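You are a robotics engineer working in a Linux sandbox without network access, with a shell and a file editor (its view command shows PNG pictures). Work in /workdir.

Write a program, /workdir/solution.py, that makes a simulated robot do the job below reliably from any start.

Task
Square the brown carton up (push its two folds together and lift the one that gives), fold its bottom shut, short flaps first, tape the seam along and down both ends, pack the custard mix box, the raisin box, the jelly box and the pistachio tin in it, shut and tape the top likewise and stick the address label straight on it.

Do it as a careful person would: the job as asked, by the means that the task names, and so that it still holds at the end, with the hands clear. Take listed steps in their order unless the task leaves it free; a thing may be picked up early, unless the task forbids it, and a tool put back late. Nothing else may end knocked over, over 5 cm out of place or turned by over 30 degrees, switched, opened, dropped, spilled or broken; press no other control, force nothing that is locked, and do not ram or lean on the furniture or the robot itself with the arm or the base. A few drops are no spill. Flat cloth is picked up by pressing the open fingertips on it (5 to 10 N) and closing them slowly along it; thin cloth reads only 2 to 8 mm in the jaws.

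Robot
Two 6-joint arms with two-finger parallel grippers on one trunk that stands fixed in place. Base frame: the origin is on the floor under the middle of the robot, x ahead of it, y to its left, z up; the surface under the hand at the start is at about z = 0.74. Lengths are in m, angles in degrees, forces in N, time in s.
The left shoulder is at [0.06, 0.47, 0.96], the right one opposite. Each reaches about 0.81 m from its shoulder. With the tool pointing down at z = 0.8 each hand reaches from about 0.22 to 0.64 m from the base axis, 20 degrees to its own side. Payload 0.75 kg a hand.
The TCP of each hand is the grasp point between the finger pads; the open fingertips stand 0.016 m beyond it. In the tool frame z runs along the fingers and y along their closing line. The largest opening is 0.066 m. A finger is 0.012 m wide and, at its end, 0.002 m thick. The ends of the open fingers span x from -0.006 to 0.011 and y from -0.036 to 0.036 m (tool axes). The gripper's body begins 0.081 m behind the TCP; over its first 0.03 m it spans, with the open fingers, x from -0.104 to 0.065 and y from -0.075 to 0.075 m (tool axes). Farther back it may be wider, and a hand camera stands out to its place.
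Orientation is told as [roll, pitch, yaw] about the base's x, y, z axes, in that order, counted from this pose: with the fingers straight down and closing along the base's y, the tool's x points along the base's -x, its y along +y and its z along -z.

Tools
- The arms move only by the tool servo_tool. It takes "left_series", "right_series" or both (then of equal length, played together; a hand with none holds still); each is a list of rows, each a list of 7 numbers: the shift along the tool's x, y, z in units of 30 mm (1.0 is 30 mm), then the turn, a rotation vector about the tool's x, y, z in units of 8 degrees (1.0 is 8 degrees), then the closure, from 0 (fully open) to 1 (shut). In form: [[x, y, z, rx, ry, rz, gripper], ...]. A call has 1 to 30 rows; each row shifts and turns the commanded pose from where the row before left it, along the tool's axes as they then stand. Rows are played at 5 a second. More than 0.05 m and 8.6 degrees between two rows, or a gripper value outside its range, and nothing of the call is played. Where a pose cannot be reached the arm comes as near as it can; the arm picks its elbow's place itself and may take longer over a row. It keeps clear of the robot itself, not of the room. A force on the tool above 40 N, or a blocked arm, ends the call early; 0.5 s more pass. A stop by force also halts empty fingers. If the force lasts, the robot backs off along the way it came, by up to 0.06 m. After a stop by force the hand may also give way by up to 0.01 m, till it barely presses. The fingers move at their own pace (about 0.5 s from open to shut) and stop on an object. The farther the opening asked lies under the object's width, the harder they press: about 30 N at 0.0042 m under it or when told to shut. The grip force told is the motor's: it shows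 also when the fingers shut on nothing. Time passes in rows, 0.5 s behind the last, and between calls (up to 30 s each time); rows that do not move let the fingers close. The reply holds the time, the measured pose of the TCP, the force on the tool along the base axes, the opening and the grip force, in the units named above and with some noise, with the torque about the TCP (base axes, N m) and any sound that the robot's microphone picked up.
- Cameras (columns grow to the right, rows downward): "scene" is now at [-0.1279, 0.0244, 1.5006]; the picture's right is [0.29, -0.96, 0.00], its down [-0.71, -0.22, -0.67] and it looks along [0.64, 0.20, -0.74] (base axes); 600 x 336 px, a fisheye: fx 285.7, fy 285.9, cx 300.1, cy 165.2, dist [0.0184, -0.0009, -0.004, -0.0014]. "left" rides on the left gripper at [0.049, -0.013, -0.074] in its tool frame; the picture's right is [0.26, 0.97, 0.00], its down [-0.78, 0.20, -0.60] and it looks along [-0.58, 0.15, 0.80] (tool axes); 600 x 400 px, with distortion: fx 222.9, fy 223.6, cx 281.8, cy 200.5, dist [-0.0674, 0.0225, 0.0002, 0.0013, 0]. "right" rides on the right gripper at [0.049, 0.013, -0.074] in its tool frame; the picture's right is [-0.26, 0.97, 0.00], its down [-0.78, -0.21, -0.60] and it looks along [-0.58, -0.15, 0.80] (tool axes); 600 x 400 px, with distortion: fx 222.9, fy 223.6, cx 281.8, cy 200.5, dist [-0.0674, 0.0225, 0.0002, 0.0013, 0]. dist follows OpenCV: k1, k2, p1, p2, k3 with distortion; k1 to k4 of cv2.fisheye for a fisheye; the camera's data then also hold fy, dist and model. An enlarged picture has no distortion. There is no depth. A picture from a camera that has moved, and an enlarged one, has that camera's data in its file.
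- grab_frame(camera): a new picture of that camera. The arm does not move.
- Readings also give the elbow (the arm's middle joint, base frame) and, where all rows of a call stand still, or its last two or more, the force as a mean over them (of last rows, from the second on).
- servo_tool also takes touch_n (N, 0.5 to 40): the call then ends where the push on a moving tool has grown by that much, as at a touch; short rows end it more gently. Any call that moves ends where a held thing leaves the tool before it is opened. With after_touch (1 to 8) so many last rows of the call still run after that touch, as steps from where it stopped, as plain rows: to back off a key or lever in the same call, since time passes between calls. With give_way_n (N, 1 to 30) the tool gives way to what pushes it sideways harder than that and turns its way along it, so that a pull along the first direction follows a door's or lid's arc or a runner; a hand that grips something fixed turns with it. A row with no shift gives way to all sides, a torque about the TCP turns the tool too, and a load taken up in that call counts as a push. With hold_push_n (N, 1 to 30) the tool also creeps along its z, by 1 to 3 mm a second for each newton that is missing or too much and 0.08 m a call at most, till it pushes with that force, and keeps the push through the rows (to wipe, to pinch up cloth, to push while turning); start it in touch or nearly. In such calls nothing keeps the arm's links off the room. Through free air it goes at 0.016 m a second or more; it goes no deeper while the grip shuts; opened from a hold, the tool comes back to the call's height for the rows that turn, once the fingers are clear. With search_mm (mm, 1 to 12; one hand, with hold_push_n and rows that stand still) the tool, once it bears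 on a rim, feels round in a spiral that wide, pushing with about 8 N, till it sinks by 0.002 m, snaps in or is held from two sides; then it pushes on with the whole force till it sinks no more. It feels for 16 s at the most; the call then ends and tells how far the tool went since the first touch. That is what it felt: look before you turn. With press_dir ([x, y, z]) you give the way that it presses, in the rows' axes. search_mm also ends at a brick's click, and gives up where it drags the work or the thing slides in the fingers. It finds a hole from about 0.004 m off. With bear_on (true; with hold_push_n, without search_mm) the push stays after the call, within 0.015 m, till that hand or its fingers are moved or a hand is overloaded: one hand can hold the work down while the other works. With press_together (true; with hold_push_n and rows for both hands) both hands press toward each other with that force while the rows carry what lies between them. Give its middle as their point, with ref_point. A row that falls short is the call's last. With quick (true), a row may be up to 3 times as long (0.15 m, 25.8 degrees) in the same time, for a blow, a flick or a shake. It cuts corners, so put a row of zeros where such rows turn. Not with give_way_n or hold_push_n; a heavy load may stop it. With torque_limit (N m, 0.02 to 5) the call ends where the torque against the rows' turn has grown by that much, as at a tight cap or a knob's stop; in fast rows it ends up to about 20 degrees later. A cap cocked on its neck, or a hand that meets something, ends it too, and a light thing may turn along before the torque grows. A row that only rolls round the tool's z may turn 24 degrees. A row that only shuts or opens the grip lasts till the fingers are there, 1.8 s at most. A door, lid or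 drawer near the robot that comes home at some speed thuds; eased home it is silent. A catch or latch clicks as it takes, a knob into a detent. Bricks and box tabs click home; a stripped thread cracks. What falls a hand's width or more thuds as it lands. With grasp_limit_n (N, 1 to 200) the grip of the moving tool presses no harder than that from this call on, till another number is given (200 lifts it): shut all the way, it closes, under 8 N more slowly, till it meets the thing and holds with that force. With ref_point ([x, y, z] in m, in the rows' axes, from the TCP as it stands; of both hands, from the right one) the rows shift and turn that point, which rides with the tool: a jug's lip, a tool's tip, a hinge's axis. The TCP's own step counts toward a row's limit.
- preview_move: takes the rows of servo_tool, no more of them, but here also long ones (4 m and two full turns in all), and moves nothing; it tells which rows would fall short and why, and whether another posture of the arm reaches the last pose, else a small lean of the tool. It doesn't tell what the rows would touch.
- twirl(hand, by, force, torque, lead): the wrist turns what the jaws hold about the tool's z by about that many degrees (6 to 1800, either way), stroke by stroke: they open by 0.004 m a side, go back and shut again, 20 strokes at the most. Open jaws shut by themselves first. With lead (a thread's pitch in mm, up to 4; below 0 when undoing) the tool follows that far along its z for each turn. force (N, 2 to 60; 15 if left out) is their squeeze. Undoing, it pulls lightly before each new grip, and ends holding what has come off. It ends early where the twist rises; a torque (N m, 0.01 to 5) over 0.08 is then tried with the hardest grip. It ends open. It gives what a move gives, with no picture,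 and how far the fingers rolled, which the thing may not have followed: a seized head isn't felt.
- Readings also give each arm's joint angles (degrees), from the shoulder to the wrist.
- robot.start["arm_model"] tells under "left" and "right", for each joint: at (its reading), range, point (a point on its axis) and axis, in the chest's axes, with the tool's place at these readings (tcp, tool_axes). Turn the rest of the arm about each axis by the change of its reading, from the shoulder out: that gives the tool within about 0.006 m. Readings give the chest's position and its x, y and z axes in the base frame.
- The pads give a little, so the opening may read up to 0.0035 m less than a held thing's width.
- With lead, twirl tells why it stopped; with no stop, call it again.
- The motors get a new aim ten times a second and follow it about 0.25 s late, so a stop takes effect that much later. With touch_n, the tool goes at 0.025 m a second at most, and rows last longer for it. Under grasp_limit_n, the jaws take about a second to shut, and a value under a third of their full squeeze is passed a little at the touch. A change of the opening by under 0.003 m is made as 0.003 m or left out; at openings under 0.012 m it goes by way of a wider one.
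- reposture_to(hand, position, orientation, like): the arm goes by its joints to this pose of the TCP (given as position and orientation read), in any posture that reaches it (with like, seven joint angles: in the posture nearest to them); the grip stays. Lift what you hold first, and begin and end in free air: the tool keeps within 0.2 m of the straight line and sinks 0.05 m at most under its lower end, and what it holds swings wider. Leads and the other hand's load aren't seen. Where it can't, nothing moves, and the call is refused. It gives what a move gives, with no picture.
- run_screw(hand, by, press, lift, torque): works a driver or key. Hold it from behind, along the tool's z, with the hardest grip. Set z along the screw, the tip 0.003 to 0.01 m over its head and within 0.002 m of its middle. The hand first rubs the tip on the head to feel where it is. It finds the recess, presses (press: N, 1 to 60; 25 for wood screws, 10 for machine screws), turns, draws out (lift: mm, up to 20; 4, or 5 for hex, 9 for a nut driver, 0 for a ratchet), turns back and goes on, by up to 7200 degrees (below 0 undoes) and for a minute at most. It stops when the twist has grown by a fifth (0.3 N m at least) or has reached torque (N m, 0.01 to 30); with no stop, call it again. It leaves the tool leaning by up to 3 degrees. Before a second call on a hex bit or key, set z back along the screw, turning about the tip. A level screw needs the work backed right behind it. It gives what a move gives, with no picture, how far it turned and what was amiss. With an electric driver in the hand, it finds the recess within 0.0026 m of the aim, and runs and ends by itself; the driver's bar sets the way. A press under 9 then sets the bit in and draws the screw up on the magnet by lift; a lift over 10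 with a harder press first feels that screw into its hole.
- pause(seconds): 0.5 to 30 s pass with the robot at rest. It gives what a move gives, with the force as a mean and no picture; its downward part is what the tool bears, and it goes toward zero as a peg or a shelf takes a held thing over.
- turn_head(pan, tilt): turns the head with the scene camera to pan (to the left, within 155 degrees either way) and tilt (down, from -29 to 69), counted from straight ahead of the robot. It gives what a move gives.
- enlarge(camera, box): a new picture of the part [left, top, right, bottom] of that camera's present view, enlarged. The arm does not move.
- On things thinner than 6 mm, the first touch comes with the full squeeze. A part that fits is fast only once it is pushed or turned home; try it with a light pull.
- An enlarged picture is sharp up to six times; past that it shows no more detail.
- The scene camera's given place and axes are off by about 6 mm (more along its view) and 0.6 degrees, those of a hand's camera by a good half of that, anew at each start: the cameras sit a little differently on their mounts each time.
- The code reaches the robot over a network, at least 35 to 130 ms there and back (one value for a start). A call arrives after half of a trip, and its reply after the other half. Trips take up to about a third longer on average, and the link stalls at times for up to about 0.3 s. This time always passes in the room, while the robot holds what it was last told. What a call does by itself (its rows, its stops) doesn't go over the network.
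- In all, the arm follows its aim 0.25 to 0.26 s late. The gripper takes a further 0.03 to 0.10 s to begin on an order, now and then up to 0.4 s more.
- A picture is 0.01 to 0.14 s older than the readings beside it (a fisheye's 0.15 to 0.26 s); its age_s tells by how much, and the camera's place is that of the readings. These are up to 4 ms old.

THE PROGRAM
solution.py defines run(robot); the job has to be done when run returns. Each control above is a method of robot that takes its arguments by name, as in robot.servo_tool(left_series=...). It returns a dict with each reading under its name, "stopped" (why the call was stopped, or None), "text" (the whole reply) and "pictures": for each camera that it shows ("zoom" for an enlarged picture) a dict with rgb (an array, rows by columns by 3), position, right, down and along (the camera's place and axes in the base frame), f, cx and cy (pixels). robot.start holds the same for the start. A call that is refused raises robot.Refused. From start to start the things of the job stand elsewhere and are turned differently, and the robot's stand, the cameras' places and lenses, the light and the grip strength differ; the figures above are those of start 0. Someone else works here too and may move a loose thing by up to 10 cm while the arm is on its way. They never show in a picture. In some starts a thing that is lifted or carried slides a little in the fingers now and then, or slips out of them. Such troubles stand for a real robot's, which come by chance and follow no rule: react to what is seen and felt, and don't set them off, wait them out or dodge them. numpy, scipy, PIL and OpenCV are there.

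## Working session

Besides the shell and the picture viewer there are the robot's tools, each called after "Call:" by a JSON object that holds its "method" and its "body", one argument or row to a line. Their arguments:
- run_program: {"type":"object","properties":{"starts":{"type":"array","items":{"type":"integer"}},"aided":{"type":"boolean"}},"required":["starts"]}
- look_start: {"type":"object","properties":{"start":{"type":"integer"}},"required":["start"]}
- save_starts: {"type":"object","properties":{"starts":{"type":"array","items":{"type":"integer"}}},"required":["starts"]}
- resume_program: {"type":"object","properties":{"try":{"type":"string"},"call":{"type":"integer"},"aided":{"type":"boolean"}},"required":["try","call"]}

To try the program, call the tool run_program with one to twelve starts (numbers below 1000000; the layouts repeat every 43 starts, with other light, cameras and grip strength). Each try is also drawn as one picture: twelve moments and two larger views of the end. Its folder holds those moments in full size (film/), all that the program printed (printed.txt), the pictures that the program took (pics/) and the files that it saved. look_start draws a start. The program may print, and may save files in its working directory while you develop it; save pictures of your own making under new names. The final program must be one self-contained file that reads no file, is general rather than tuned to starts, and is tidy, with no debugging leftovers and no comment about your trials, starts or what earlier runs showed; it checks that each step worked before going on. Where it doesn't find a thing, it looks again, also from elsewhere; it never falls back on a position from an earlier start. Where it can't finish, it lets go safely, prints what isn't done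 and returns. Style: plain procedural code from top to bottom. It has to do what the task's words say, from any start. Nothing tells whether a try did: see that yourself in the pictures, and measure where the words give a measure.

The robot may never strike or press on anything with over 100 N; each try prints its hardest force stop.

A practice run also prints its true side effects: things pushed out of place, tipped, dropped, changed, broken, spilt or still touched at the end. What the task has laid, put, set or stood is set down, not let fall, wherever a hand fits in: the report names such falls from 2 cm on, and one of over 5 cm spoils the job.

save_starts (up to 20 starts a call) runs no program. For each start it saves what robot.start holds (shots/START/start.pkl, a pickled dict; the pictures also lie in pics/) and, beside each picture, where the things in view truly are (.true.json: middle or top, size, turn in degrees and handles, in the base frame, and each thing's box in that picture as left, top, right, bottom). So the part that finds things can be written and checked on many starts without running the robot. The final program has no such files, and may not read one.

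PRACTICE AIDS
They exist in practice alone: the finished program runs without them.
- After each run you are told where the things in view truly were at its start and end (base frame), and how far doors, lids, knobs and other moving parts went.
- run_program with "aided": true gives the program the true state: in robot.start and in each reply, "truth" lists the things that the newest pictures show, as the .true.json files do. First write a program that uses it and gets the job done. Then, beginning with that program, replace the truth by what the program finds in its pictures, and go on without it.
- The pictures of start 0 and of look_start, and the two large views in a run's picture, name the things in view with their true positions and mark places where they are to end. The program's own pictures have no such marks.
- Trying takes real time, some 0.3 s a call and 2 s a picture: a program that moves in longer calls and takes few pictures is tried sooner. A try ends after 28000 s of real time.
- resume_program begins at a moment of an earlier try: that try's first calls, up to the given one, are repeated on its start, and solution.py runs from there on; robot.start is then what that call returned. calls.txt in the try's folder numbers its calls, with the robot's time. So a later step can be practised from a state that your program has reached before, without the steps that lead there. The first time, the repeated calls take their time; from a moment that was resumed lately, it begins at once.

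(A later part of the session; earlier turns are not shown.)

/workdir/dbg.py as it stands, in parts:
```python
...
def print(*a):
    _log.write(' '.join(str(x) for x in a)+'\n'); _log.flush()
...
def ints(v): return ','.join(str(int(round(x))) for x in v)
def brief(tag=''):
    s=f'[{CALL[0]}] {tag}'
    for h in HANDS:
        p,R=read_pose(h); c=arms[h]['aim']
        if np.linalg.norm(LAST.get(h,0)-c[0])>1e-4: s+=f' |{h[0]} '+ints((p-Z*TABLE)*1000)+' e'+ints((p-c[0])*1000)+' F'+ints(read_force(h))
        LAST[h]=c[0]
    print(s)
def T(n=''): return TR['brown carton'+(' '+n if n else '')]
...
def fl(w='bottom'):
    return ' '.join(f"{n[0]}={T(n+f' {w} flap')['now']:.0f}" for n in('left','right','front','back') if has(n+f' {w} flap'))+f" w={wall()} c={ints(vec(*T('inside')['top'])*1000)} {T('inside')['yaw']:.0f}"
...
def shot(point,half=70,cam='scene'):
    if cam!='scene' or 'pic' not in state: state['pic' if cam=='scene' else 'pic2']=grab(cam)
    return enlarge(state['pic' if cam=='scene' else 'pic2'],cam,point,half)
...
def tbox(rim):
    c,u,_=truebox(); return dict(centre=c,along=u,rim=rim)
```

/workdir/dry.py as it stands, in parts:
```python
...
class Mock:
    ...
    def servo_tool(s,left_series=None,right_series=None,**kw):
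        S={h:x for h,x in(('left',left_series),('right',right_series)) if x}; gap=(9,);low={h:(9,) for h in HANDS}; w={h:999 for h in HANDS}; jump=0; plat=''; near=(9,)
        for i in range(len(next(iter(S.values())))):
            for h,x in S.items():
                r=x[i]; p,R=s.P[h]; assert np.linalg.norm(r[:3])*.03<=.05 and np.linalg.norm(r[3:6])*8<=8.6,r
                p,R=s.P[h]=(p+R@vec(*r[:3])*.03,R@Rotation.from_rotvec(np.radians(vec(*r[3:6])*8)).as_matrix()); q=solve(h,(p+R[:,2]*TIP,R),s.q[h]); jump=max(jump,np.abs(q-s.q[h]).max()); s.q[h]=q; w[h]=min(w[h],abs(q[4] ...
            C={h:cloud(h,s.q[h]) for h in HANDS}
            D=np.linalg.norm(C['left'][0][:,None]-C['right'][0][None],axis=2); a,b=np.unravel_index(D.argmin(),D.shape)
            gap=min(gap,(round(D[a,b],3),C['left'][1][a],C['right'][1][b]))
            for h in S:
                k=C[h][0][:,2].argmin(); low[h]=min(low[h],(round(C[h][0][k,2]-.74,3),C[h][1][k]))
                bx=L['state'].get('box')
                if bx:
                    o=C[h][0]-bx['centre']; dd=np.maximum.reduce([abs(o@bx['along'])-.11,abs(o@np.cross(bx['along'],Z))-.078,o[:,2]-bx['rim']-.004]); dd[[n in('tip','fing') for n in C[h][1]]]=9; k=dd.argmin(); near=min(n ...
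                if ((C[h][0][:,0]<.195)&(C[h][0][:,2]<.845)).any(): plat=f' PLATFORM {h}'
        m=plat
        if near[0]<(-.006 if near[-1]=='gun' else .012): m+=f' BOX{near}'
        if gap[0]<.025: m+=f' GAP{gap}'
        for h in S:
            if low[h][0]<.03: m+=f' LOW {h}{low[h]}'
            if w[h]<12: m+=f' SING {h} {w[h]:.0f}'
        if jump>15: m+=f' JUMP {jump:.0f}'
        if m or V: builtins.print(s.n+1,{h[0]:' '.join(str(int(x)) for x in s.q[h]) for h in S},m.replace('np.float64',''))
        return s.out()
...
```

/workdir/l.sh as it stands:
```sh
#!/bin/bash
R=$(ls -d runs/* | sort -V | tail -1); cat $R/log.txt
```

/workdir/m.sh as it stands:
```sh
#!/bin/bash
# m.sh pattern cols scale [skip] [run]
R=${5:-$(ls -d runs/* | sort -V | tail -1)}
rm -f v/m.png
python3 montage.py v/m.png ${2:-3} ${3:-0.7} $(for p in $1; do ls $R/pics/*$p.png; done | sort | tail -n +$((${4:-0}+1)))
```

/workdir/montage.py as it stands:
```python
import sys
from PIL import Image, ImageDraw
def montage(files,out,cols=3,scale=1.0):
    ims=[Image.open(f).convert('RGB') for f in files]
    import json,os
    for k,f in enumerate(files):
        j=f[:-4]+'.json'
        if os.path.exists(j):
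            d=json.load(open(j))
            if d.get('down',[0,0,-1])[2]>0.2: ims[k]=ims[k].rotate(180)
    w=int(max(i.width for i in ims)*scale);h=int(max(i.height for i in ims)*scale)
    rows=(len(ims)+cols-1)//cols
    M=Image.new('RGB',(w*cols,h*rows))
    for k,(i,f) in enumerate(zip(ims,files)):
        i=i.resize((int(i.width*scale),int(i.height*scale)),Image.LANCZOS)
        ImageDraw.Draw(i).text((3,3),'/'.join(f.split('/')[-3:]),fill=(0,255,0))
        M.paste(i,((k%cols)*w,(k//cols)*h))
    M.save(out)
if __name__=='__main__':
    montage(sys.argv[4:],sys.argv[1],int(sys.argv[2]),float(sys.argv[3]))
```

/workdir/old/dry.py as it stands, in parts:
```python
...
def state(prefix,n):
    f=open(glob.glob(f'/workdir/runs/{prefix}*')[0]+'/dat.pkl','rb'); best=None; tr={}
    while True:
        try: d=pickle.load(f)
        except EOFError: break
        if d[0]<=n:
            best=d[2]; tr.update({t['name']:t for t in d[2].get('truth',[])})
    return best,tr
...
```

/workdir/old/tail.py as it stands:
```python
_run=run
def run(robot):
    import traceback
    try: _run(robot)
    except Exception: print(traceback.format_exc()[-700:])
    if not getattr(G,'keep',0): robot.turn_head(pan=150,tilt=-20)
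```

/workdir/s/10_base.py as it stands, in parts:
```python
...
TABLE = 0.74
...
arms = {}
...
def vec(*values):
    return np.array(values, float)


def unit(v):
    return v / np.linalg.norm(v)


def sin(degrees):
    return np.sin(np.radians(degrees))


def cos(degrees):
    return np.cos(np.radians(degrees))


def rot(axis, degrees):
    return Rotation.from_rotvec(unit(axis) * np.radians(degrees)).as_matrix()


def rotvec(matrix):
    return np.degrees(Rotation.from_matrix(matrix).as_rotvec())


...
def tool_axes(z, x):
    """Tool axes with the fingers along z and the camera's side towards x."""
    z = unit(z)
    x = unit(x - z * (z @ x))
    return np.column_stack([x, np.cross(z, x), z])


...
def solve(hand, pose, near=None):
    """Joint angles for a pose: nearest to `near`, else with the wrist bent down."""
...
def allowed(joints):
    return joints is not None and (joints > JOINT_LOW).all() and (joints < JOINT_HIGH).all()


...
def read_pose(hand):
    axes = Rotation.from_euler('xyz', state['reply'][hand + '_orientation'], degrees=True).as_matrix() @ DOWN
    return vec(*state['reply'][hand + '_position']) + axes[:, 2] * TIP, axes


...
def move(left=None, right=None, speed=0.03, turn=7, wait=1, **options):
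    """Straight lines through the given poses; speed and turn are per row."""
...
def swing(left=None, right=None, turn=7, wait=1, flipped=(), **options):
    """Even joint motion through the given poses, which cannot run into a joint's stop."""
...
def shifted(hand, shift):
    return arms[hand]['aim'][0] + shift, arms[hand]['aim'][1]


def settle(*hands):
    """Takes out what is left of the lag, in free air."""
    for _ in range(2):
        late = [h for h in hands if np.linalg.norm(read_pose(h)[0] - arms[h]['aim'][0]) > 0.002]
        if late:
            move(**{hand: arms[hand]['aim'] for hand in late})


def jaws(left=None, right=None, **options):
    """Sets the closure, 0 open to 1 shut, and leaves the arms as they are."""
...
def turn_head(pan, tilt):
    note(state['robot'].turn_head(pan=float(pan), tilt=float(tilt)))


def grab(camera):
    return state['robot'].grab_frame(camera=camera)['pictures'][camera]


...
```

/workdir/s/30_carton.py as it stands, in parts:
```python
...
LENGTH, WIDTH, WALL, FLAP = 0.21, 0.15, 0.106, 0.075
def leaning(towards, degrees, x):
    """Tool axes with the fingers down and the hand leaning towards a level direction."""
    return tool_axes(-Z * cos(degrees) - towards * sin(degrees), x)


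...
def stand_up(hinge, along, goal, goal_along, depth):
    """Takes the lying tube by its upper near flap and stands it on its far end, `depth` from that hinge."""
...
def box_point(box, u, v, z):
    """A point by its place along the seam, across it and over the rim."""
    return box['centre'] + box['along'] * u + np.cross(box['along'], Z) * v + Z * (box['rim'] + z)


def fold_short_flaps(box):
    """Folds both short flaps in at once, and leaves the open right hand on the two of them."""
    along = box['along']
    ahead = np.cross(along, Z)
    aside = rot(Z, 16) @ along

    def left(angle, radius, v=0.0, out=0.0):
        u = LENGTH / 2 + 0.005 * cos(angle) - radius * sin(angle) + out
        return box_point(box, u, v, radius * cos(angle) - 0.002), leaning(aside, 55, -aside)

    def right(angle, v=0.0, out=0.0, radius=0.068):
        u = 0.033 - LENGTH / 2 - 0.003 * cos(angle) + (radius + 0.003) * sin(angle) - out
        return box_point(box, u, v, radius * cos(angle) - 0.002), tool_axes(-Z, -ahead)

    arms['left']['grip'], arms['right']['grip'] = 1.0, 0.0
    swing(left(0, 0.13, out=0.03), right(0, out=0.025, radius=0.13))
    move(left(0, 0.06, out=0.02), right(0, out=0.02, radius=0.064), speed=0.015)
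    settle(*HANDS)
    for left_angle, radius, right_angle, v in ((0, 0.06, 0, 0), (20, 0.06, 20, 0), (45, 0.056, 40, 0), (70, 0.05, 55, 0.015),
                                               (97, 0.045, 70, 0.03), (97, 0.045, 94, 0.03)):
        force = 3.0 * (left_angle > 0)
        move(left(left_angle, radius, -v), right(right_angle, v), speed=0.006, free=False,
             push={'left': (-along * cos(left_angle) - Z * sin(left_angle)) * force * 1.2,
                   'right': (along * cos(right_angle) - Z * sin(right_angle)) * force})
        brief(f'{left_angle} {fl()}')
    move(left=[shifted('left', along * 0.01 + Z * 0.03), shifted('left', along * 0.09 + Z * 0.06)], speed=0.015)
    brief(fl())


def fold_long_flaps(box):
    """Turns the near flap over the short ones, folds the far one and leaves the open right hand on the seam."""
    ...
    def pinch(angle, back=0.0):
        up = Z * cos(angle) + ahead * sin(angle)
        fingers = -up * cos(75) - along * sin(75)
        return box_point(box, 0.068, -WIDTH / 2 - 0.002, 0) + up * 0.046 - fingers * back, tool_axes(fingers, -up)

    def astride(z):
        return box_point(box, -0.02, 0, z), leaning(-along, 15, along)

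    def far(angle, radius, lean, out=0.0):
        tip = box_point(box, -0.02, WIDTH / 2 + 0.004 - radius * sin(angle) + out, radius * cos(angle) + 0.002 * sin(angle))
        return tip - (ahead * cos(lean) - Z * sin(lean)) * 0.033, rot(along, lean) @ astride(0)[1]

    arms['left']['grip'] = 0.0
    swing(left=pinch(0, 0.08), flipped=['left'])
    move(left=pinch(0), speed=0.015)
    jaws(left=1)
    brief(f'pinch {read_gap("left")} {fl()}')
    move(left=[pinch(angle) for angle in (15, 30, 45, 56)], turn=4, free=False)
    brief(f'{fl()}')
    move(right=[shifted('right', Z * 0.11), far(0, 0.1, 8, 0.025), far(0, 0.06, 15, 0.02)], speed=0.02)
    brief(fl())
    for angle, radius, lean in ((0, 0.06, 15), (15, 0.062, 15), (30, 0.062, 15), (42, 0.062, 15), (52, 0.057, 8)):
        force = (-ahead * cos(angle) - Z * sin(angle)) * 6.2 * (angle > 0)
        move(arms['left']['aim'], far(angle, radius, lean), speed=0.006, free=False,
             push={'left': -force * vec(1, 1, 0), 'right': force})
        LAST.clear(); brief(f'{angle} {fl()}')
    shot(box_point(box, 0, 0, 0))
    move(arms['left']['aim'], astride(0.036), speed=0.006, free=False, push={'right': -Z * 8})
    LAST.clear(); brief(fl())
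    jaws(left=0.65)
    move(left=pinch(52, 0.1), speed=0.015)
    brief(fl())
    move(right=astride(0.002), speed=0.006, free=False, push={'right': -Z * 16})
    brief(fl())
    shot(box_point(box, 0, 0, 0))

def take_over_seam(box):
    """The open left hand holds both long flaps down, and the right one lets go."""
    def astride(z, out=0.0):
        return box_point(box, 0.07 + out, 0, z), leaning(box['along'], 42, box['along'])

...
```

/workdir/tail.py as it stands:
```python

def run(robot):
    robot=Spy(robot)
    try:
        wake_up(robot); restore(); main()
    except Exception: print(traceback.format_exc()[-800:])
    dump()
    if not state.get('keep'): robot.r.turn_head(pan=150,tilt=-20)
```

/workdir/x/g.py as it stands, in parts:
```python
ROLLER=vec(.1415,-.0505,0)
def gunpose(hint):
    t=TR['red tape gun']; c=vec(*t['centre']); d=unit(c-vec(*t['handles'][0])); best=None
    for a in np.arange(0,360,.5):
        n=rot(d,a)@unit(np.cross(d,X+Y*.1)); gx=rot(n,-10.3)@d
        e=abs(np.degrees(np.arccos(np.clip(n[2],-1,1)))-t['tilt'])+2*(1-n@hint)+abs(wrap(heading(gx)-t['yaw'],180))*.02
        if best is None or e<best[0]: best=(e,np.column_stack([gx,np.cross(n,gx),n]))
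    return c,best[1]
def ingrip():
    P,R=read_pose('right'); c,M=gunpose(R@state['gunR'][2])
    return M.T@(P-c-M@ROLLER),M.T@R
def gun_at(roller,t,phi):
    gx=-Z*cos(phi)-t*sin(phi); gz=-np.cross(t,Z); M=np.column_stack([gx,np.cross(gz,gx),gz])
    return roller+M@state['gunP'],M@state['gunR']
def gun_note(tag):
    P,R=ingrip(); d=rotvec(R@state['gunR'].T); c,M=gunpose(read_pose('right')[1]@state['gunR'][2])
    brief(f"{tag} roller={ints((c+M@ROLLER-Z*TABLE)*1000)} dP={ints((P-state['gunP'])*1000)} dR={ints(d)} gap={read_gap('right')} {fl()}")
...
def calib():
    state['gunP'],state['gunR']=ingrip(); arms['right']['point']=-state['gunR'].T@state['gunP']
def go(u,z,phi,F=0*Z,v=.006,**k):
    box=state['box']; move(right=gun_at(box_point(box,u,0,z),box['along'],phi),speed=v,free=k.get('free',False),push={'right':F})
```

```bash
cd /workdir && ./l.sh | sed 's/l=90 r=90 f=90 b=90 //' && ./m.sh _zoom 2 0.8
```

```text
[3] hang roller=459,-354,205 dP=6,-1,1 dR=-1,-3,1 gap=0.0218 w=90.9 c=368,-180,916 -65 |l 337,-113,188 e0,2,4 F-1,2,23 |r 509,-433,356 e-1,1,-3 F-3,1,-5
[6] before roller=425,-310,130 dP=0,0,0 dR=1,1,-1 gap=0.0218 w=90.9 c=368,-180,916 -65 |r 498,-412,255 e0,-1,0 F3,-1,-6
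[9] -0.05 3 roller=416,-289,130 dP=0,0,0 dR=0,0,0 gap=0.0218 w=90.9 c=368,-180,916 -65 |r 488,-394,254 e-2,1,-1 F6,-4,-5
   R 10 {'heard': 'rip'}
[10] -0.05 6 roller=416,-290,127 dP=-1,-1,0 dR=0,0,-2 gap=0.022 w=90.9 c=368,-180,916 -65
   R 11 {'heard': 'rip'}
[11] -0.03 6 roller=412,-291,148 dP=-1,0,0 dR=0,1,-2 gap=0.022 w=90.9 c=368,-180,916 -65 |r 487,-391,275 e-3,4,0 F4,-4,-7
   R 12 {'heard': 'rip'}
[12] -0.008 6 roller=415,-290,168 dP=-1,0,1 dR=0,0,-3 gap=0.0221 w=90.9 c=368,-180,916 -65 |r 486,-391,297 e-4,4,0 F4,-4,-7
   R 16 {'heard': 'rip'}
[16] top roller=405,-292,186 dP=-3,3,-1 dR=3,1,-1 gap=0.0218 w=90.9 c=368,-180,916 -65 |r 461,-342,352 e-1,-9,-4 F4,0,-2
   R 17 {'heard': 'rip'}
[17] -0.07 roller=407,-293,180 dP=-5,3,-1 dR=2,1,-6 gap=0.0231 w=90.9 c=368,-180,916 -65 |r 440,-297,360 e5,-20,-6 F4,-6,-6
[18] -0.03 roller=390,-298,191 dP=-8,5,-2 dR=13,7,-11 gap=0.0256 w=90.9 c=368,-180,916 -65 |r 423,-251,369 e12,-24,-1 F2,-10,-1
[21] w=90.9 c=306,-31,916 -71 |l 398,-100,190 e3,0,6 F1,0,26
[22] 0.02 roller=317,-155,180 dP=-13,7,-6 dR=2,7,1 gap=0.0218 w=90.9 c=306,-31,916 -71 |r 357,-123,366 e-8,3,-4 F-2,-4,-6
[23] 0.06 roller=320,-150,188 dP=-15,6,-6 dR=1,7,-5 gap=0.0225 w=90.9 c=306,-31,916 -71 |r 334,-57,358 e2,-3,-1 F0,-10,-3
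[24] 0.098 roller=298,-112,197 dP=-14,7,-5 dR=5,8,-7 gap=0.0231 w=87.4 c=304,-22,916 -71 |r 297,11,347 e-6,4,4 F0,-5,3
^^^
  File "solution.py", line 586, in go
    box=state['box']; move(right=gun_at(box_point(box,u,0,z),box['along'],phi),speed=v,free=k.get('free',False),push={'right':F})
                      ~~~~^^^^^^^^^^^^^^^^^^^^^^^^^^^^^^^^^^^^^^^^^^^^^^^^^^^^^^^^^^^^^^^^^^^^^^^^^^^^^^^^^^^^^^^^^^^^^^^^^^^^^^^
  File "solution.py", line 229, in move
    return play({hand: path[1:] + path[-1:] * wait for hand, path in paths.items()}, **options)
  File "solution.py", line 188, in play
    plans = {hand: commands(hand, paths[hand], push[hand]) for hand in paths}
                   ~~~~~~~~^^^^^^^^^^^^^^^^^^^^^^^^^^^^^^^
  File "solution.py", line 175, in commands
    raise RuntimeError(f'the {hand} hand cannot reach {np.round(pose[0], 3)}')
RuntimeError: the right hand cannot reach [0.291 0.032 1.075]
```

View /workdir/v/m.png

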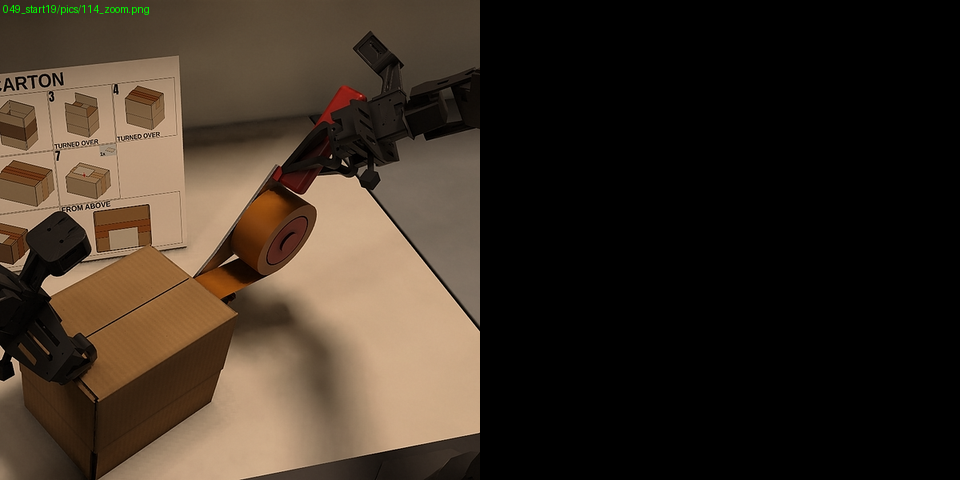

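```bash
cd /workdir && python3 - <<'E'
s=open('s/30_carton.py').read()
s=s.replace("rot(Z, 16) @ along","rot(Z, 4) @ along")
s=s.replace("box_point(box, -0.02, 0, z)","box_point(box, -0.005, 0, z)").replace("box_point(box, -0.02, WIDTH","box_point(box, -0.005, WIDTH").replace("box_point(box, 0.068, -WIDTH","box_point(box, 0.064, -WIDTH")
s=s.replace("push={'left': -force * vec(1, 1, 0), 'right': force})","push={'left': -force * vec(1, 1, 0) - Z * 6, 'right': force - Z * 2 * (angle > 0)})")
s=s.replace("move(arms['left']['aim'], astride(0.036), speed=0.006, free=False, push={'right': -Z * 8})","move(arms['left']['aim'], astride(0.034), speed=0.006, free=False, push={'right': -Z * 8 - ahead * 3, 'left': ahead * 2})")
s=s.replace("    shot(box_point(box, 0, 0, 0))\n","")
open('s/30_carton.py','w').write(s)
E
cat >> x/g.py <<'E'
def pick(b=4):
    g=TR['red tape gun']; gx=vec(cos(g['yaw']),sin(g['yaw']),0); gy=np.cross(Z,gx); c=vec(*g['centre'])
    P=c-gx*.04-gy*.017-Z*.019
    for d in (0,3,-3,6,-6,9,-9,12,-12):
        R=rot(Z,d)@tool_axes(-Z*cos(b)+gx*sin(b),gx); Q=[solve('right',(P+o,R)) for o in(0*Z,-R[:,2]*.1,Z*.2)]
        if all(allowed(q) and q[5]*Q[0][5]>0 for q in Q): break
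    state['gun_place']=(P,R)
    M=np.column_stack([gx,gy,Z]); state['gunR']=M.T@R; state['gunP']=M.T@(P-c)-ROLLER
    arms['right']['grip']=0.
    swing(right=(P-R[:,2]*.1,R)); settle('right'); move(right=(P,R),speed=.015); jaws(right=1); grab('scene'); gun_note('grip')
    move(right=(P+Z*.02,R),speed=.005); move(right=(P+Z*.2,R),speed=.02); grab('scene'); gun_note('lift')
def note2(tag):
    box=state['box']; c,M=gunpose(read_pose('right')[1]@state['gunR'][2]); o=c+M@ROLLER-box_point(box,0,0,0)
    P,R=ingrip(); d=rotvec(R@state['gunR'].T); t=box['along']; e=read_pose('right')[0]-arms['right']['aim'][0]
    print(f"[{CALL[0]}] {tag} uvz={ints(vec(o@t,o@np.cross(t,Z),o[2])*1000)} e={ints(vec(e@t,e@np.cross(t,Z),e[2])*1000)} dP={ints((P-state['gunP'])*1000)} dR={ints(d)} c={ints(vec(*T('inside')['top'][:2])*1000)} {T('inside')['yaw']}")
def tape():
    box=state['box']; t=box['along']; ahead=np.cross(t,Z)
    if 'DRY' in globals(): state['gunR']=rot(Y,-47)@state['gunR']
    else: calib()
    P,R=arms['right']['aim']; move(right=(vec(.38,-.47,TABLE+.33),R))
    swing(right=gun_at(box_point(box,-.2,0,.02),t,-20),turn=8); grab('scene'); note2('hang')
    if 'DRY' not in globals(): calib()
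    go(-.14,-.046,-35,v=.02,free=True); settle('right'); note2('before')
    for z,f in ((-.046,3),(-.046,6),(-.025,6),(0,6)): go(-.122,z,-35,t*f,v=.005); note2(f'{z} {f}')
    go(-.118,.016,-30,t*4); note2('edge'); go(-.112,.028,-22,t*1); go(-.096,.026,-15); note2('over'); go(-.096,.015,-10,-Z*8); note2('top')
    for u,f in ((-.07,-5),(-.03,0)): go(u,.015,f,-Z*8+t*1); note2(f'{u}')
    w=rot(Z,-38)@t
    def hold(z,out=0): return box_point(box,.06,.06,z)+w*out,leaning(w,62,w)
    move(left=shifted('left',Z*.012),speed=.004,free=False); arms['left']['grip']=1.
    move(left=[hold(.03,.03),hold(.015)],speed=.015); move(left=hold(.003),speed=.005,free=False,push={'left':-Z*20})
    for u,f in((.02,20),(.06,35),(.096,48)): go(u,.015,f,-Z*8+t*1); note2(f'{u}')
    go(.11,.017,52,-Z*2); note2('end'); go(.127,.012,52); go(.127,-.002,52); note2('edge')
    for z,f in ((-.002,3),(-.002,6),(-.025,6),(-.046,6)): go(.122,z,52,-t*f,v=.004); note2(f'{z} {f}')
    shot(box_point(box,0,0,0),90)
E
cat > x/a.py <<'E'
def main():
    t=vec(cos(128),sin(128),0); b=T('back bottom flap'); u=unit(vec(*b['axis'])*vec(1,1,0)); u*=np.sign(u[1])
    stand_up(vec(*b['pivot']),u,vec(.39,-.195,TABLE),t,.181)
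    turn_head(-12,50); grab('scene'); brief('stood '+fl()); box=tbox(.181) if 'DRY' not in globals() else dict(centre=vec(.385,-.18,TABLE),along=t,rim=.181); state['box']=box
    fold_short_flaps(box); fold_long_flaps(box); grab('scene'); 
    if 'DRY' not in globals(): box=state['box']=tbox(.181)
    take_over_seam(box); grab('scene'); brief(fl())
    if 'DRY' in globals(): TR['red tape gun']={'centre': [0.468, -0.44, 0.769],'yaw': 10.0, 'tilt': 0,'handles': [[0.379, -0.473, 0.769]]}
    pick(); tape()
E
sed -i "s/-.006 if near/-.024 if near/" dry.py; ./b.py g,a 32 6 && python3 dry.py
```

```text
resume 032_start19 27
5 {'r': '39 34 58 0 89 -88'}  JUMP 20
21 {'l': '83 23 100 64 -33 -50'}  SING left 1
Traceback (most recent call last):
  File "/workdir/dry.py", line 65, in <module>
    L['wake_up'](L['Spy'](Mock())); L['restore'](); L['main'](); print('dry ok')
                                                    ~~~~~~~~~^^
  File "<string>", line 623, in main
  File "<string>", line 468, in fold_long_flaps
  File "<string>", line 229, in move
  File "<string>", line 188, in play
  File "<string>", line 175, in commands
RuntimeError: the right hand cannot reach [ 0.441 -0.143  0.99 ]
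```

```bash
cd /workdir && sed -i 's/vec(.39,-.195,TABLE)/vec(.372,-.203,TABLE)/; s/vec(.385,-.18,TABLE)/vec(.368,-.188,TABLE)/; s/cos(128),sin(128)/cos(126),sin(126)/' x/a.py && sed -i 's/far(0, 0.1, 8, 0.025)/far(0, 0.1, 0, 0.02)/' s/30_carton.py && ./b.py g,a 32 6 && V=1 python3 dry.py | awk 'NR>9' | cut -c1-120 | grep -v "^[0-9]* {'l': '[^}]*'} $" | awk 'NR%2==0 || /[A-Z]/'
```

```text
resume 032_start19 27
21 {'l': '84 23 100 62 -33 -49'}  SING left 1
25 {'r': '34 40 42 15 112 94'} 
36 {'l': '71 22 81 -19 36 28'}  SING left 2
39 {'r': '34 13 94 15 72 83'}  GAP((0.021), 'mount', 'cam')
40 {'r': '28 11 85 14 84 80'} 
43 {'r': '0 24 119 1 32 169'}  LOW right((0.01), 'tip')
44 {'r': '0 24 119 1 32 169'}  LOW right((0.0), 'gun')
46 {'r': '0 21 118 1 35 169'}  LOW right((0.005), 'gun')
49 {'r': '0 -10 96 0 89 169'} 
52 {'r': '-11 18 88 52 73 -50'} 
54 {'r': '-7 15 92 53 72 -50'} 
56 {'r': '-7 13 86 51 77 -43'} 
58 {'r': '0 2 86 40 71 -35'} 
60 {'r': '10 -4 94 26 61 -28'} 
62 {'r': '33 -10 98 2 55 -3'} 
64 {'l': '49 37 76 74 38 -94'}  JUMP 26
66 {'r': '63 -3 93 -34 66 27'} 
68 {'r': '88 26 67 -56 92 33'} 
70 {'r': '91 35 53 -61 98 30'} 
71 {'r': '91 35 56 -60 97 32'}  GAP((0.022), 'rail', 'gun')
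72 {'r': '89 34 58 -60 97 32'}  GAP((0.022), 'rail', 'gun')
73 {'r': '88 34 58 -61 97 32'}  GAP((0.023), 'fing', 'gun')
74 {'r': '88 34 62 -60 95 36'}  GAP((0.018), 'rail', 'gun')
75 {'r': '88 35 64 -60 93 39'}  GAP((0.012), 'rail', 'gun')
dry ok
```

```bash
cd /workdir && sed -i 's/leaning(w,62,w)$/leaning(w,62,w)@rot(Z,-110)/' x/g.py && ./b.py g,a 32 6 && python3 dry.py | cut -c1-140 | grep -v LOW
```

```text
resume 032_start19 27
5 {'r': '39 29 66 0 86 -86'}  JUMP 18
21 {'l': '84 23 100 62 -33 -49'}  SING left 1
36 {'l': '71 22 81 -19 36 28'}  SING left 2
39 {'r': '34 13 94 15 72 83'}  GAP((0.021), 'mount', 'cam')
69 {'r': '90 31 59 -60 96 30'}  GAP((0.024), 'cam', 'gun')
70 {'r': '91 35 53 -61 98 30'}  GAP((0.024), 'cam', 'gun')
71 {'r': '91 35 56 -60 97 32'}  GAP((0.023), 'cam', 'gun')
72 {'r': '89 34 58 -60 97 32'}  GAP((0.022), 'cam', 'gun')
73 {'r': '88 34 58 -61 97 32'}  GAP((0.018), 'cam', 'gun')
74 {'r': '88 34 62 -60 95 36'}  GAP((0.018), 'cam', 'gun')
75 {'r': '88 35 64 -60 93 39'}  GAP((0.017), 'cam', 'gun')
dry ok
```

Call:
{"method": "resume_program", "body": {
  "try": "032_start19",
  "call": 27,
  "aided": true
}}

```text
start 19: the program ran to its end; ended at 222 s after 81 calls; force stops 0; side effects: kit carton back bottom is still touched; kit gun is still touched; picture: runs/050_start19/film.png
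truly, at the start (base frame, m): brown carton middle [0.397, -0.025, 0.742], turned -90.0 degrees; custard mix box middle [0.288, 0.195, 0.771], turned -87.0 degrees; brown carton inside top [0.35, -0.025, 0.818], turned -90.0 degrees; raisin box middle [0.398, 0.19, 0.765], turned -87.0 degrees; jelly box middle [0.398, 0.31, 0.764], turned -3.0 degrees; pistachio tin middle [0.288, 0.32, 0.771], turned -90.0 degrees; address label middle [0.572, 0.2, 0.815], turned -90.0 degrees; brown carton left bottom flap middle [0.31, 0.005, 0.748], turned to 0.0 degrees (shut 90.0, open 0.0); brown carton front bottom flap middle [0.306, -0.025, 0.742], turned to 0.0 degrees (shut 90.0, open 0.0); brown carton left wall middle [0.397, 0.005, 0.748], turned to 2.0 degrees (shut 90.0, open 0.0); brown carton back bottom flap middle [0.306, -0.175, 0.751], turned to 0.0 degrees (shut 90.0, open 0.0); brown carton back wall middle [0.397, -0.175, 0.751], turned to 178.0 degrees (shut 90.0, open 0.0); brown carton left top flap middle [0.485, 0.005, 0.748], turned to 0.0 degrees (shut 90.0, open 0.0); brown carton front top flap middle [0.489, -0.025, 0.742], turned to 0.0 degrees (shut 90.0, open 0.0); brown carton back top flap middle [0.489, -0.175, 0.751], turned to 0.0 degrees (shut 90.0, open 0.0); goods board middle [0.348, 0.25, 0.745], turned -90.0 degrees
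truly, at the end (base frame, m): brown carton middle [0.302, -0.232, 0.869], turned -56.0 degrees; custard mix box middle [0.288, 0.195, 0.771], turned -87.0 degrees; brown carton inside top [0.366, -0.19, 0.916], turned -56.0 degrees; raisin box middle [0.398, 0.19, 0.765], turned -87.0 degrees; jelly box middle [0.398, 0.31, 0.764], turned -3.0 degrees; pistachio tin middle [0.288, 0.32, 0.771], turned -90.0 degrees; address label middle [0.572, 0.2, 0.815], turned -90.0 degrees; brown carton left bottom flap middle [0.328, -0.132, 0.918], turned to 90.0 degrees (shut 90.0, open 0.0); brown carton back bottom flap middle [0.398, -0.168, 0.922], turned to 90.3 degrees (shut 90.0, open 0.0); red tape gun middle [0.26, -0.026, 0.995], turned -60.0 degrees; brown carton back wall middle [0.429, -0.147, 0.869], turned to 89.9 degrees (shut 90.0, open 0.0); brown carton left wall middle [0.306, -0.101, 0.869], turned to 90.1 degrees (shut 90.0, open 0.0); brown carton front bottom flap middle [0.333, -0.211, 0.922], turned to 90.3 degrees (shut 90.0, open 0.0); brown carton right bottom flap middle [0.403, -0.247, 0.918], turned to 90.0 degrees (shut 90.0, open 0.0); brown carton back top flap middle [0.429, -0.147, 0.778], turned to 0.9 degrees (shut 90.0, open 0.0); brown carton left top flap middle [0.306, -0.101, 0.782], turned to -0.0 degrees (shut 90.0, open 0.0)
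truly, parts that move: brown carton left bottom flap turns from 90 (shut) to 0 (open) degrees: 0 at the start, 0 to 100.7 on the way, 90 at the end; brown carton front bottom flap turns from 90 (shut) to 0 (open) degrees: 0 at the start, -3.2 to 90.4 on the way, 90.3 at the end; brown carton left wall turns from 90 (shut) to 0 (open) degrees: 2 at the start, 2 to 92.8 on the way, 90.1 at the end; brown carton back bottom flap turns from 90 (shut) to 0 (open) degrees: 0 at the start, -7.7 to 90.3 on the way, 90.3 at the end; brown carton back wall turns from 90 (shut) to 0 (open) degrees: 178 at the start, 87.2 to 178 on the way, 89.9 at the end; brown carton left top flap turns from 90 (shut) to 0 (open) degrees: 0 at the start, 0 to 0 on the way, -0 at the end; brown carton front top flap turns from 90 (shut) to 0 (open) degrees: 0 at the start, -1.4 to 1.5 on the way, 0.6 at the end; brown carton back top flap turns from 90 (shut) to 0 (open) degrees: 0 at the start, 0 to 3.5 on the way, 0.9 at the end
```

```bash
cd /workdir && ./l.sh | sed 's/l=90 r=90 f=90 b=90 //' && ./m.sh _zoom 2 0.8
```

```text
[4] pinch 0.003 |l 397,160,256 e0,0,6 F1,-1,-1 |r 322,-133,163 e1,3,4 F-1,-1,5
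[10] stood l=-0 r=0 f=0 b=-1 w=89.6 c=365,-187,916 -56 |r 438,-157,288 e1,-1,0 F-5,-5,-2
[14] 0 l=3 r=2 f=0 b=-1 w=89.4 c=365,-187,916 -56 |l 303,-96,237 e-1,1,-2 F-2,6,0 |r 408,-251,247 e0,-2,0 F2,-1,-3
[15] 20 l=22 r=20 f=0 b=-1 w=89.3 c=364,-185,917 -56 |l 316,-112,235 e0,2,-1 F-3,8,2 |r 394,-231,246 e1,-2,3 F4,-2,1
[16] 45 l=44 r=44 f=0 b=-1 w=89.1 c=364,-186,916 -56 |l 327,-131,220 e1,0,2 F-2,6,6 |r 383,-212,230 e1,-1,-1 F2,-2,2
[17] 70 l=71 r=58 f=-3 b=-1 w=86.4 c=365,-180,916 -54 |l 333,-141,198 e13,6,2 F-1,10,7 |r 386,-192,219 e0,0,1 F-2,-6,2
[18] 97 l=95 r=74 f=-1 b=-1 w=87.4 c=368,-179,916 -53 |l 307,-156,176 e0,-1,3 F-1,0,7 |r 391,-174,202 e-2,2,0 F-3,-5,2
[19] 97 l=101 r=96 f=-1 b=-1 w=87.4 c=369,-179,916 -53 |r 391,-170,173 e0,1,-1 F1,-1,4
[20] l=95 r=96 f=-1 b=-1 w=87.4 c=369,-179,916 -53 |l 258,-79,231 e1,1,-3 F2,-6,-2
[23] pinch 0.0027 l=96 r=97 f=-3 b=-1 w=87.6 c=368,-179,916 -53 |l 266,-176,228 e0,2,1 F-2,5,2
[24] l=96 r=97 f=50 b=-1 w=89.5 c=370,-184,916 -53 |l 299,-156,211 e2,0,4 F1,-2,4
[25] l=87 r=87 f=52 b=-1 w=89.5 c=370,-184,916 -53 |r 423,-152,250 e-1,2,1 F-6,-5,-2
[26] 0 l=88 r=87 f=55 b=3 w=89.6 c=367,-186,916 -54 |l 298,-156,208 e1,0,1 F0,-1,10 |r 408,-167,248 e1,-2,-2 F9,6,1
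[27] 15 l=88 r=87 f=56 b=18 w=89.6 c=366,-187,917 -55 |l 299,-155,207 e2,1,0 F-4,-4,9 |r 395,-178,246 e1,-4,-4 F13,7,3
[28] 30 l=88 r=87 f=57 b=36 w=89.7 c=366,-188,917 -56 |l 299,-155,207 e1,1,0 F-4,-4,10 |r 382,-188,239 e0,-5,-5 F11,6,3
[29] 42 l=88 r=87 f=57 b=48 w=89.7 c=365,-189,917 -56 |l 298,-156,207 e1,1,0 F-5,-1,10 |r 373,-194,232 e0,-6,-5 F10,6,2
[30] 52 l=88 r=88 f=57 b=57 w=89.8 c=367,-188,917 -56 |l 300,-155,207 e3,1,0 F-3,-4,11 |r 369,-197,220 e0,-7,-2 F6,2,6
[31] l=88 r=88 f=55 b=60 w=89.8 c=367,-189,916 -56 |l 299,-156,208 e2,0,2 F-2,-1,3 |r 367,-199,212 e-1,-7,-3 F5,2,6
[33] l=88 r=88 f=54 b=60 w=89.8 c=366,-189,916 -56 |l 261,-66,225 e2,0,0 F2,-6,-2
[34] w=89.8 c=368,-188,916 -56 |r 368,-196,183 e0,-4,0 F2,-2,26
[41] w=89.8 c=366,-189,916 -56 |l 329,-130,188 e0,0,4 F-4,5,26 |r 389,-227,252 e-1,-2,-1 F0,0,-2
[47] grip roller=616,-466,29 dP=-6,0,-3 dR=1,1,2 gap=0.0219 w=89.8 c=366,-189,916 -56 |r 425,-460,7 e-6,3,-3 F-3,0,1
[50] lift roller=584,-483,102 dP=0,1,-5 dR=1,-43,0 gap=0.0218 w=89.8 c=365,-189,916 -56 |r 430,-470,207 e-1,-6,-3 F1,0,-7
[53] hang uvz=-198,7,22 e=1,1,-3 dP=5,-1,0 dR=-2,-3,1 c=365,-190 -56.0
[55] before uvz=-141,7,-47 e=0,1,-1 dP=1,-1,1 dR=-2,-1,0 c=366,-190 -56.0
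[56] -0.046 3 uvz=-120,0,-46 e=1,-2,-1 dP=0,0,1 dR=-1,0,0 c=365,-190 -56.0
   R 57 {'heard': 'rip'}
[57] -0.046 6 uvz=-120,-2,-49 e=4,-2,-2 dP=0,0,1 dR=0,0,-2 c=365,-190 -56.0
   R 58 {'heard': 'rip'}
[58] -0.025 6 uvz=-119,-1,-31 e=6,-2,-2 dP=0,-1,1 dR=-2,-1,-2 c=365,-190 -56.0
   R 59 {'heard': 'rip'}
[59] 0 6 uvz=-120,-6,-7 e=6,-2,-3 dP=0,1,0 dR=1,0,-3 c=365,-190 -56.0
   R 60 {'heard': 'rip'}
[60] edge uvz=-101,2,19 e=13,2,0 dP=0,0,1 dR=-1,-1,-1 c=365,-190 -56.0
[62] over uvz=-100,2,25 e=-2,-3,2 dP=-1,0,1 dR=-2,0,-2 c=365,-190 -56.0
[63] top uvz=-99,-4,14 e=-4,-5,1 dP=-2,1,0 dR=0,0,0 c=365,-190 -56.0
   R 64 {'heard': 'rip'}
[64] -0.07 uvz=-62,-14,15 e=0,-5,0 dP=-3,5,0 dR=6,2,1 c=365,-190 -56.0
   R 65 {'heard': 'rip'}
[65] -0.03 uvz=-21,-8,15 e=-1,-5,1 dP=-4,3,0 dR=0,1,1 c=365,-190 -56.0
   R 69 {'heard': 'rip, rip, rip'}
[69] 0.02 uvz=28,-2,15 e=0,0,8 dP=-6,4,-1 dR=-1,2,0 c=366,-190 -56.0
   R 70 {'heard': 'rip, rip'}
[70] 0.06 uvz=60,-7,14 e=3,-1,6 dP=-7,6,-2 dR=1,2,-3 c=365,-190 -56.0
   R 71 {'heard': 'rip, rip'}
[71] 0.096 uvz=92,-5,15 e=5,-1,2 dP=-6,6,-1 dR=1,2,-6 c=365,-190 -56.0
[72] end uvz=125,-3,1 e=5,-1,2 dP=-7,6,-1 dR=0,2,1 c=366,-190 -56.0
[74] edge uvz=136,-5,-14 e=5,0,2 dP=-8,7,-1 dR=1,2,1 c=366,-190 -56.0
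[75] -0.002 3 uvz=121,-3,-15 e=-4,4,0 dP=-8,6,0 dR=1,2,1 c=366,-190 -56.0
[76] -0.002 6 uvz=122,-5,-16 e=-5,3,0 dP=-8,7,-1 dR=1,2,2 c=366,-190 -56.0
[77] -0.025 6 uvz=121,-4,-33 e=-6,4,7 dP=-9,6,-1 dR=-1,2,3 c=366,-190 -56.0
[78] -0.046 6 uvz=121,-4,-56 e=-6,4,7 dP=-10,6,-1 dR=0,2,3 c=366,-190 -56.0
```

View /workdir/v/m.png

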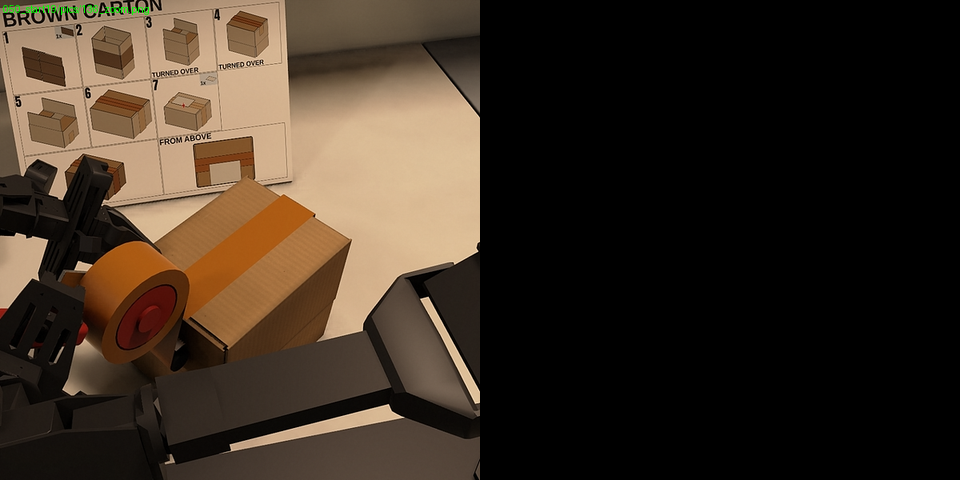

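```bash
cd /workdir && cat > x/a.py <<'E'
def main():
    box=state['box']; t=box['along']
    for z,f in ((-.02,6),(0,6),(0,8),(-.02,8),(-.04,8),(-.04,10)): go(.122,z,52,-t*f,v=.004); note2(f'{z} {f}')
    for phi in (40,28,18): go(.122,-.04,phi,-t*5,v=.004); note2(f'cut {phi}')
    go(.15,-.04,25); go(.17,.04,20,v=.01); note2('off'); go(.1,.15,0,v=.02); go(-.2,.15,-10,v=.03)
    move(left=shifted('left',Z*.08)); shot(box_point(box,0.05,0,0),60)
E
./b.py g,a 50 78 && python3 dry.py | cut -c1-140 | grep -v LOW
```

```text
resume 050_start19 105
1 {'r': '87 35 59 -63 95 31'}  GAP((0.02), 'cam', 'gun')
2 {'r': '87 35 55 -63 97 28'}  GAP((0.018), 'cam', 'gun')
3 {'r': '87 35 55 -63 97 27'}  GAP((0.017), 'cam', 'gun')
4 {'r': '87 35 59 -63 96 30'}  GAP((0.015), 'cam', 'gun')
5 {'r': '87 36 61 -63 94 33'}  BOX((-0.029), 'right', 'gun') GAP((0.019), 'cam', 'gun')
6 {'r': '86 36 62 -63 94 32'}  BOX((-0.029), 'right', 'gun') GAP((0.024), 'cam', 'gun')
7 {'r': '84 24 71 -56 85 39'}  BOX((-0.031), 'right', 'gun') GAP((0.02), 'cam', 'gun')
8 {'r': '79 14 81 -50 75 42'}  BOX((-0.025), 'right', 'gun') GAP((0.016), 'cam', 'gun')
9 {'r': '73 6 89 -44 66 41'}  BOX((-0.027), 'right', 'gun') GAP((0.016), 'cam', 'gun')
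10 {'r': '82 15 77 -47 75 46'}  GAP((0.017), 'cam', 'gun')
11 {'r': '81 15 61 -42 84 36'}  GAP((0.021), 'cam', 'gun')
12 {'r': '58 0 57 -16 83 19'}  GAP((0.02), 'cam', 'gun')
dry ok
```

Call:
{"method": "resume_program", "body": {
  "try": "050_start19",
  "call": 105,
  "aided": true
}}

```text
start 19: the program ran to its end; ended at 254 s after 17 calls; force stops 0; side effects: kit carton back bottom is still touched; kit gun is still touched; picture: runs/051_start19/film.png
truly, at the start (base frame, m): brown carton middle [0.397, -0.025, 0.742], turned -90.0 degrees; custard mix box middle [0.288, 0.195, 0.771], turned -87.0 degrees; brown carton inside top [0.35, -0.025, 0.818], turned -90.0 degrees; raisin box middle [0.398, 0.19, 0.765], turned -87.0 degrees; jelly box middle [0.398, 0.31, 0.764], turned -3.0 degrees; pistachio tin middle [0.288, 0.32, 0.771], turned -90.0 degrees; address label middle [0.572, 0.2, 0.815], turned -90.0 degrees; brown carton left bottom flap middle [0.31, 0.005, 0.748], turned to 0.0 degrees (shut 90.0, open 0.0); brown carton front bottom flap middle [0.306, -0.025, 0.742], turned to 0.0 degrees (shut 90.0, open 0.0); brown carton left wall middle [0.397, 0.005, 0.748], turned to 2.0 degrees (shut 90.0, open 0.0); brown carton back bottom flap middle [0.306, -0.175, 0.751], turned to 0.0 degrees (shut 90.0, open 0.0); brown carton back wall middle [0.397, -0.175, 0.751], turned to 178.0 degrees (shut 90.0, open 0.0); brown carton left top flap middle [0.485, 0.005, 0.748], turned to 0.0 degrees (shut 90.0, open 0.0); brown carton front top flap middle [0.489, -0.025, 0.742], turned to 0.0 degrees (shut 90.0, open 0.0); brown carton back top flap middle [0.489, -0.175, 0.751], turned to 0.0 degrees (shut 90.0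, open 0.0); goods board middle [0.348, 0.25, 0.745], turned -90.0 degrees
truly, at the end (base frame, m): brown carton middle [0.3, -0.234, 0.946], turned -56.0 degrees; custard mix box middle [0.288, 0.195, 0.771], turned -87.0 degrees; brown carton inside top [0.365, -0.191, 0.991], turned -56.0 degrees; raisin box middle [0.398, 0.19, 0.765], turned -87.0 degrees; jelly box middle [0.398, 0.31, 0.764], turned -3.0 degrees; pistachio tin middle [0.288, 0.32, 0.771], turned -90.0 degrees; address label middle [0.572, 0.2, 0.815], turned -90.0 degrees; brown carton left bottom flap middle [0.327, -0.134, 0.995], turned to 89.9 degrees (shut 90.0, open 0.0); brown carton back bottom flap middle [0.397, -0.169, 0.996], turned to 90.2 degrees (shut 90.0, open 0.0); red tape gun middle [0.517, -0.419, 1.198], turned 124.0 degrees; brown carton back wall middle [0.427, -0.148, 0.942], turned to 89.9 degrees (shut 90.0, open 0.0); brown carton left wall middle [0.304, -0.102, 0.947], turned to 90.1 degrees (shut 90.0, open 0.0); brown carton front bottom flap middle [0.333, -0.213, 0.998], turned to 90.2 degrees (shut 90.0, open 0.0); brown carton right bottom flap middle [0.403, -0.248, 0.992], turned to 89.9 degrees (shut 90.0, open 0.0); brown carton back top flap middle [0.424, -0.148, 0.851], turned to 0.8 degrees (shut 90.0, open 0.0); brown carton left top flap middle [0.301, -0.101, 0.859], turned to -0.0 degrees (shut 90.0, open 0.0)
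truly, parts that move: brown carton left bottom flap turns from 90 (shut) to 0 (open) degrees: 0 at the start, 0 to 100.7 on the way, 89.9 at the end; brown carton front bottom flap turns from 90 (shut) to 0 (open) degrees: 0 at the start, -3.2 to 90.4 on the way, 90.2 at the end; brown carton left wall turns from 90 (shut) to 0 (open) degrees: 2 at the start, 2 to 92.8 on the way, 90.1 at the end; brown carton back bottom flap turns from 90 (shut) to 0 (open) degrees: 0 at the start, -7.7 to 90.3 on the way, 90.2 at the end; brown carton back wall turns from 90 (shut) to 0 (open) degrees: 178 at the start, 87.2 to 178 on the way, 89.9 at the end; brown carton left top flap turns from 90 (shut) to 0 (open) degrees: 0 at the start, 0 to 0 on the way, -0 at the end; brown carton front top flap turns from 90 (shut) to 0 (open) degrees: 0 at the start, 0 to 0 on the way, 0 at the end; brown carton back top flap turns from 90 (shut) to 0 (open) degrees: 0 at the start, -0.2 to 3.5 on the way, 0.8 at the end
```

```bash
cd /workdir && ./l.sh | sed 's/l=90 r=90 f=90 b=90 //' && ./m.sh _zoom 2 0.8
```

```text
[1] -0.02 6 uvz=121,-6,-34 e=-6,5,0 dP=-8,6,-1 dR=1,2,2 c=366,-190 -56.0
[2] 0 6 uvz=122,-5,-14 e=-6,5,0 dP=-8,6,-1 dR=0,2,3 c=366,-190 -56.0
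[3] 0 8 uvz=122,-4,-14 e=-8,6,3 dP=-9,6,0 dR=-1,2,3 c=366,-190 -56.0
   R 4 {'heard': 'rip'}
[4] -0.02 8 uvz=122,-5,-30 e=-9,6,8 dP=-9,6,-1 dR=0,2,5 c=366,-190 -56.0
   R 5 {'heard': 'rip'}
[5] -0.04 8 uvz=123,-5,-52 e=-10,5,8 dP=-9,6,-1 dR=0,2,5 c=366,-190 -56.0
[6] -0.04 10 uvz=123,-4,-59 e=-14,7,4 dP=-10,6,-1 dR=0,3,7 c=366,-190 -56.0
   R 7 {'heard': 'snap'}
[7] cut 40 uvz=126,-6,-55 e=-11,7,3 dP=-10,5,-2 dR=-3,3,7 c=366,-190 -56.0
[8] cut 28 uvz=132,-1,-47 e=-7,4,8 dP=-10,4,-2 dR=-3,2,6 c=366,-190 -56.0
[9] cut 18 uvz=138,0,-41 e=-5,2,10 dP=-9,4,-2 dR=-3,2,7 c=366,-190 -56.0
[11] off uvz=189,-4,34 e=3,-1,7 dP=-10,5,-2 dR=-4,2,2 c=366,-190 -56.0
```

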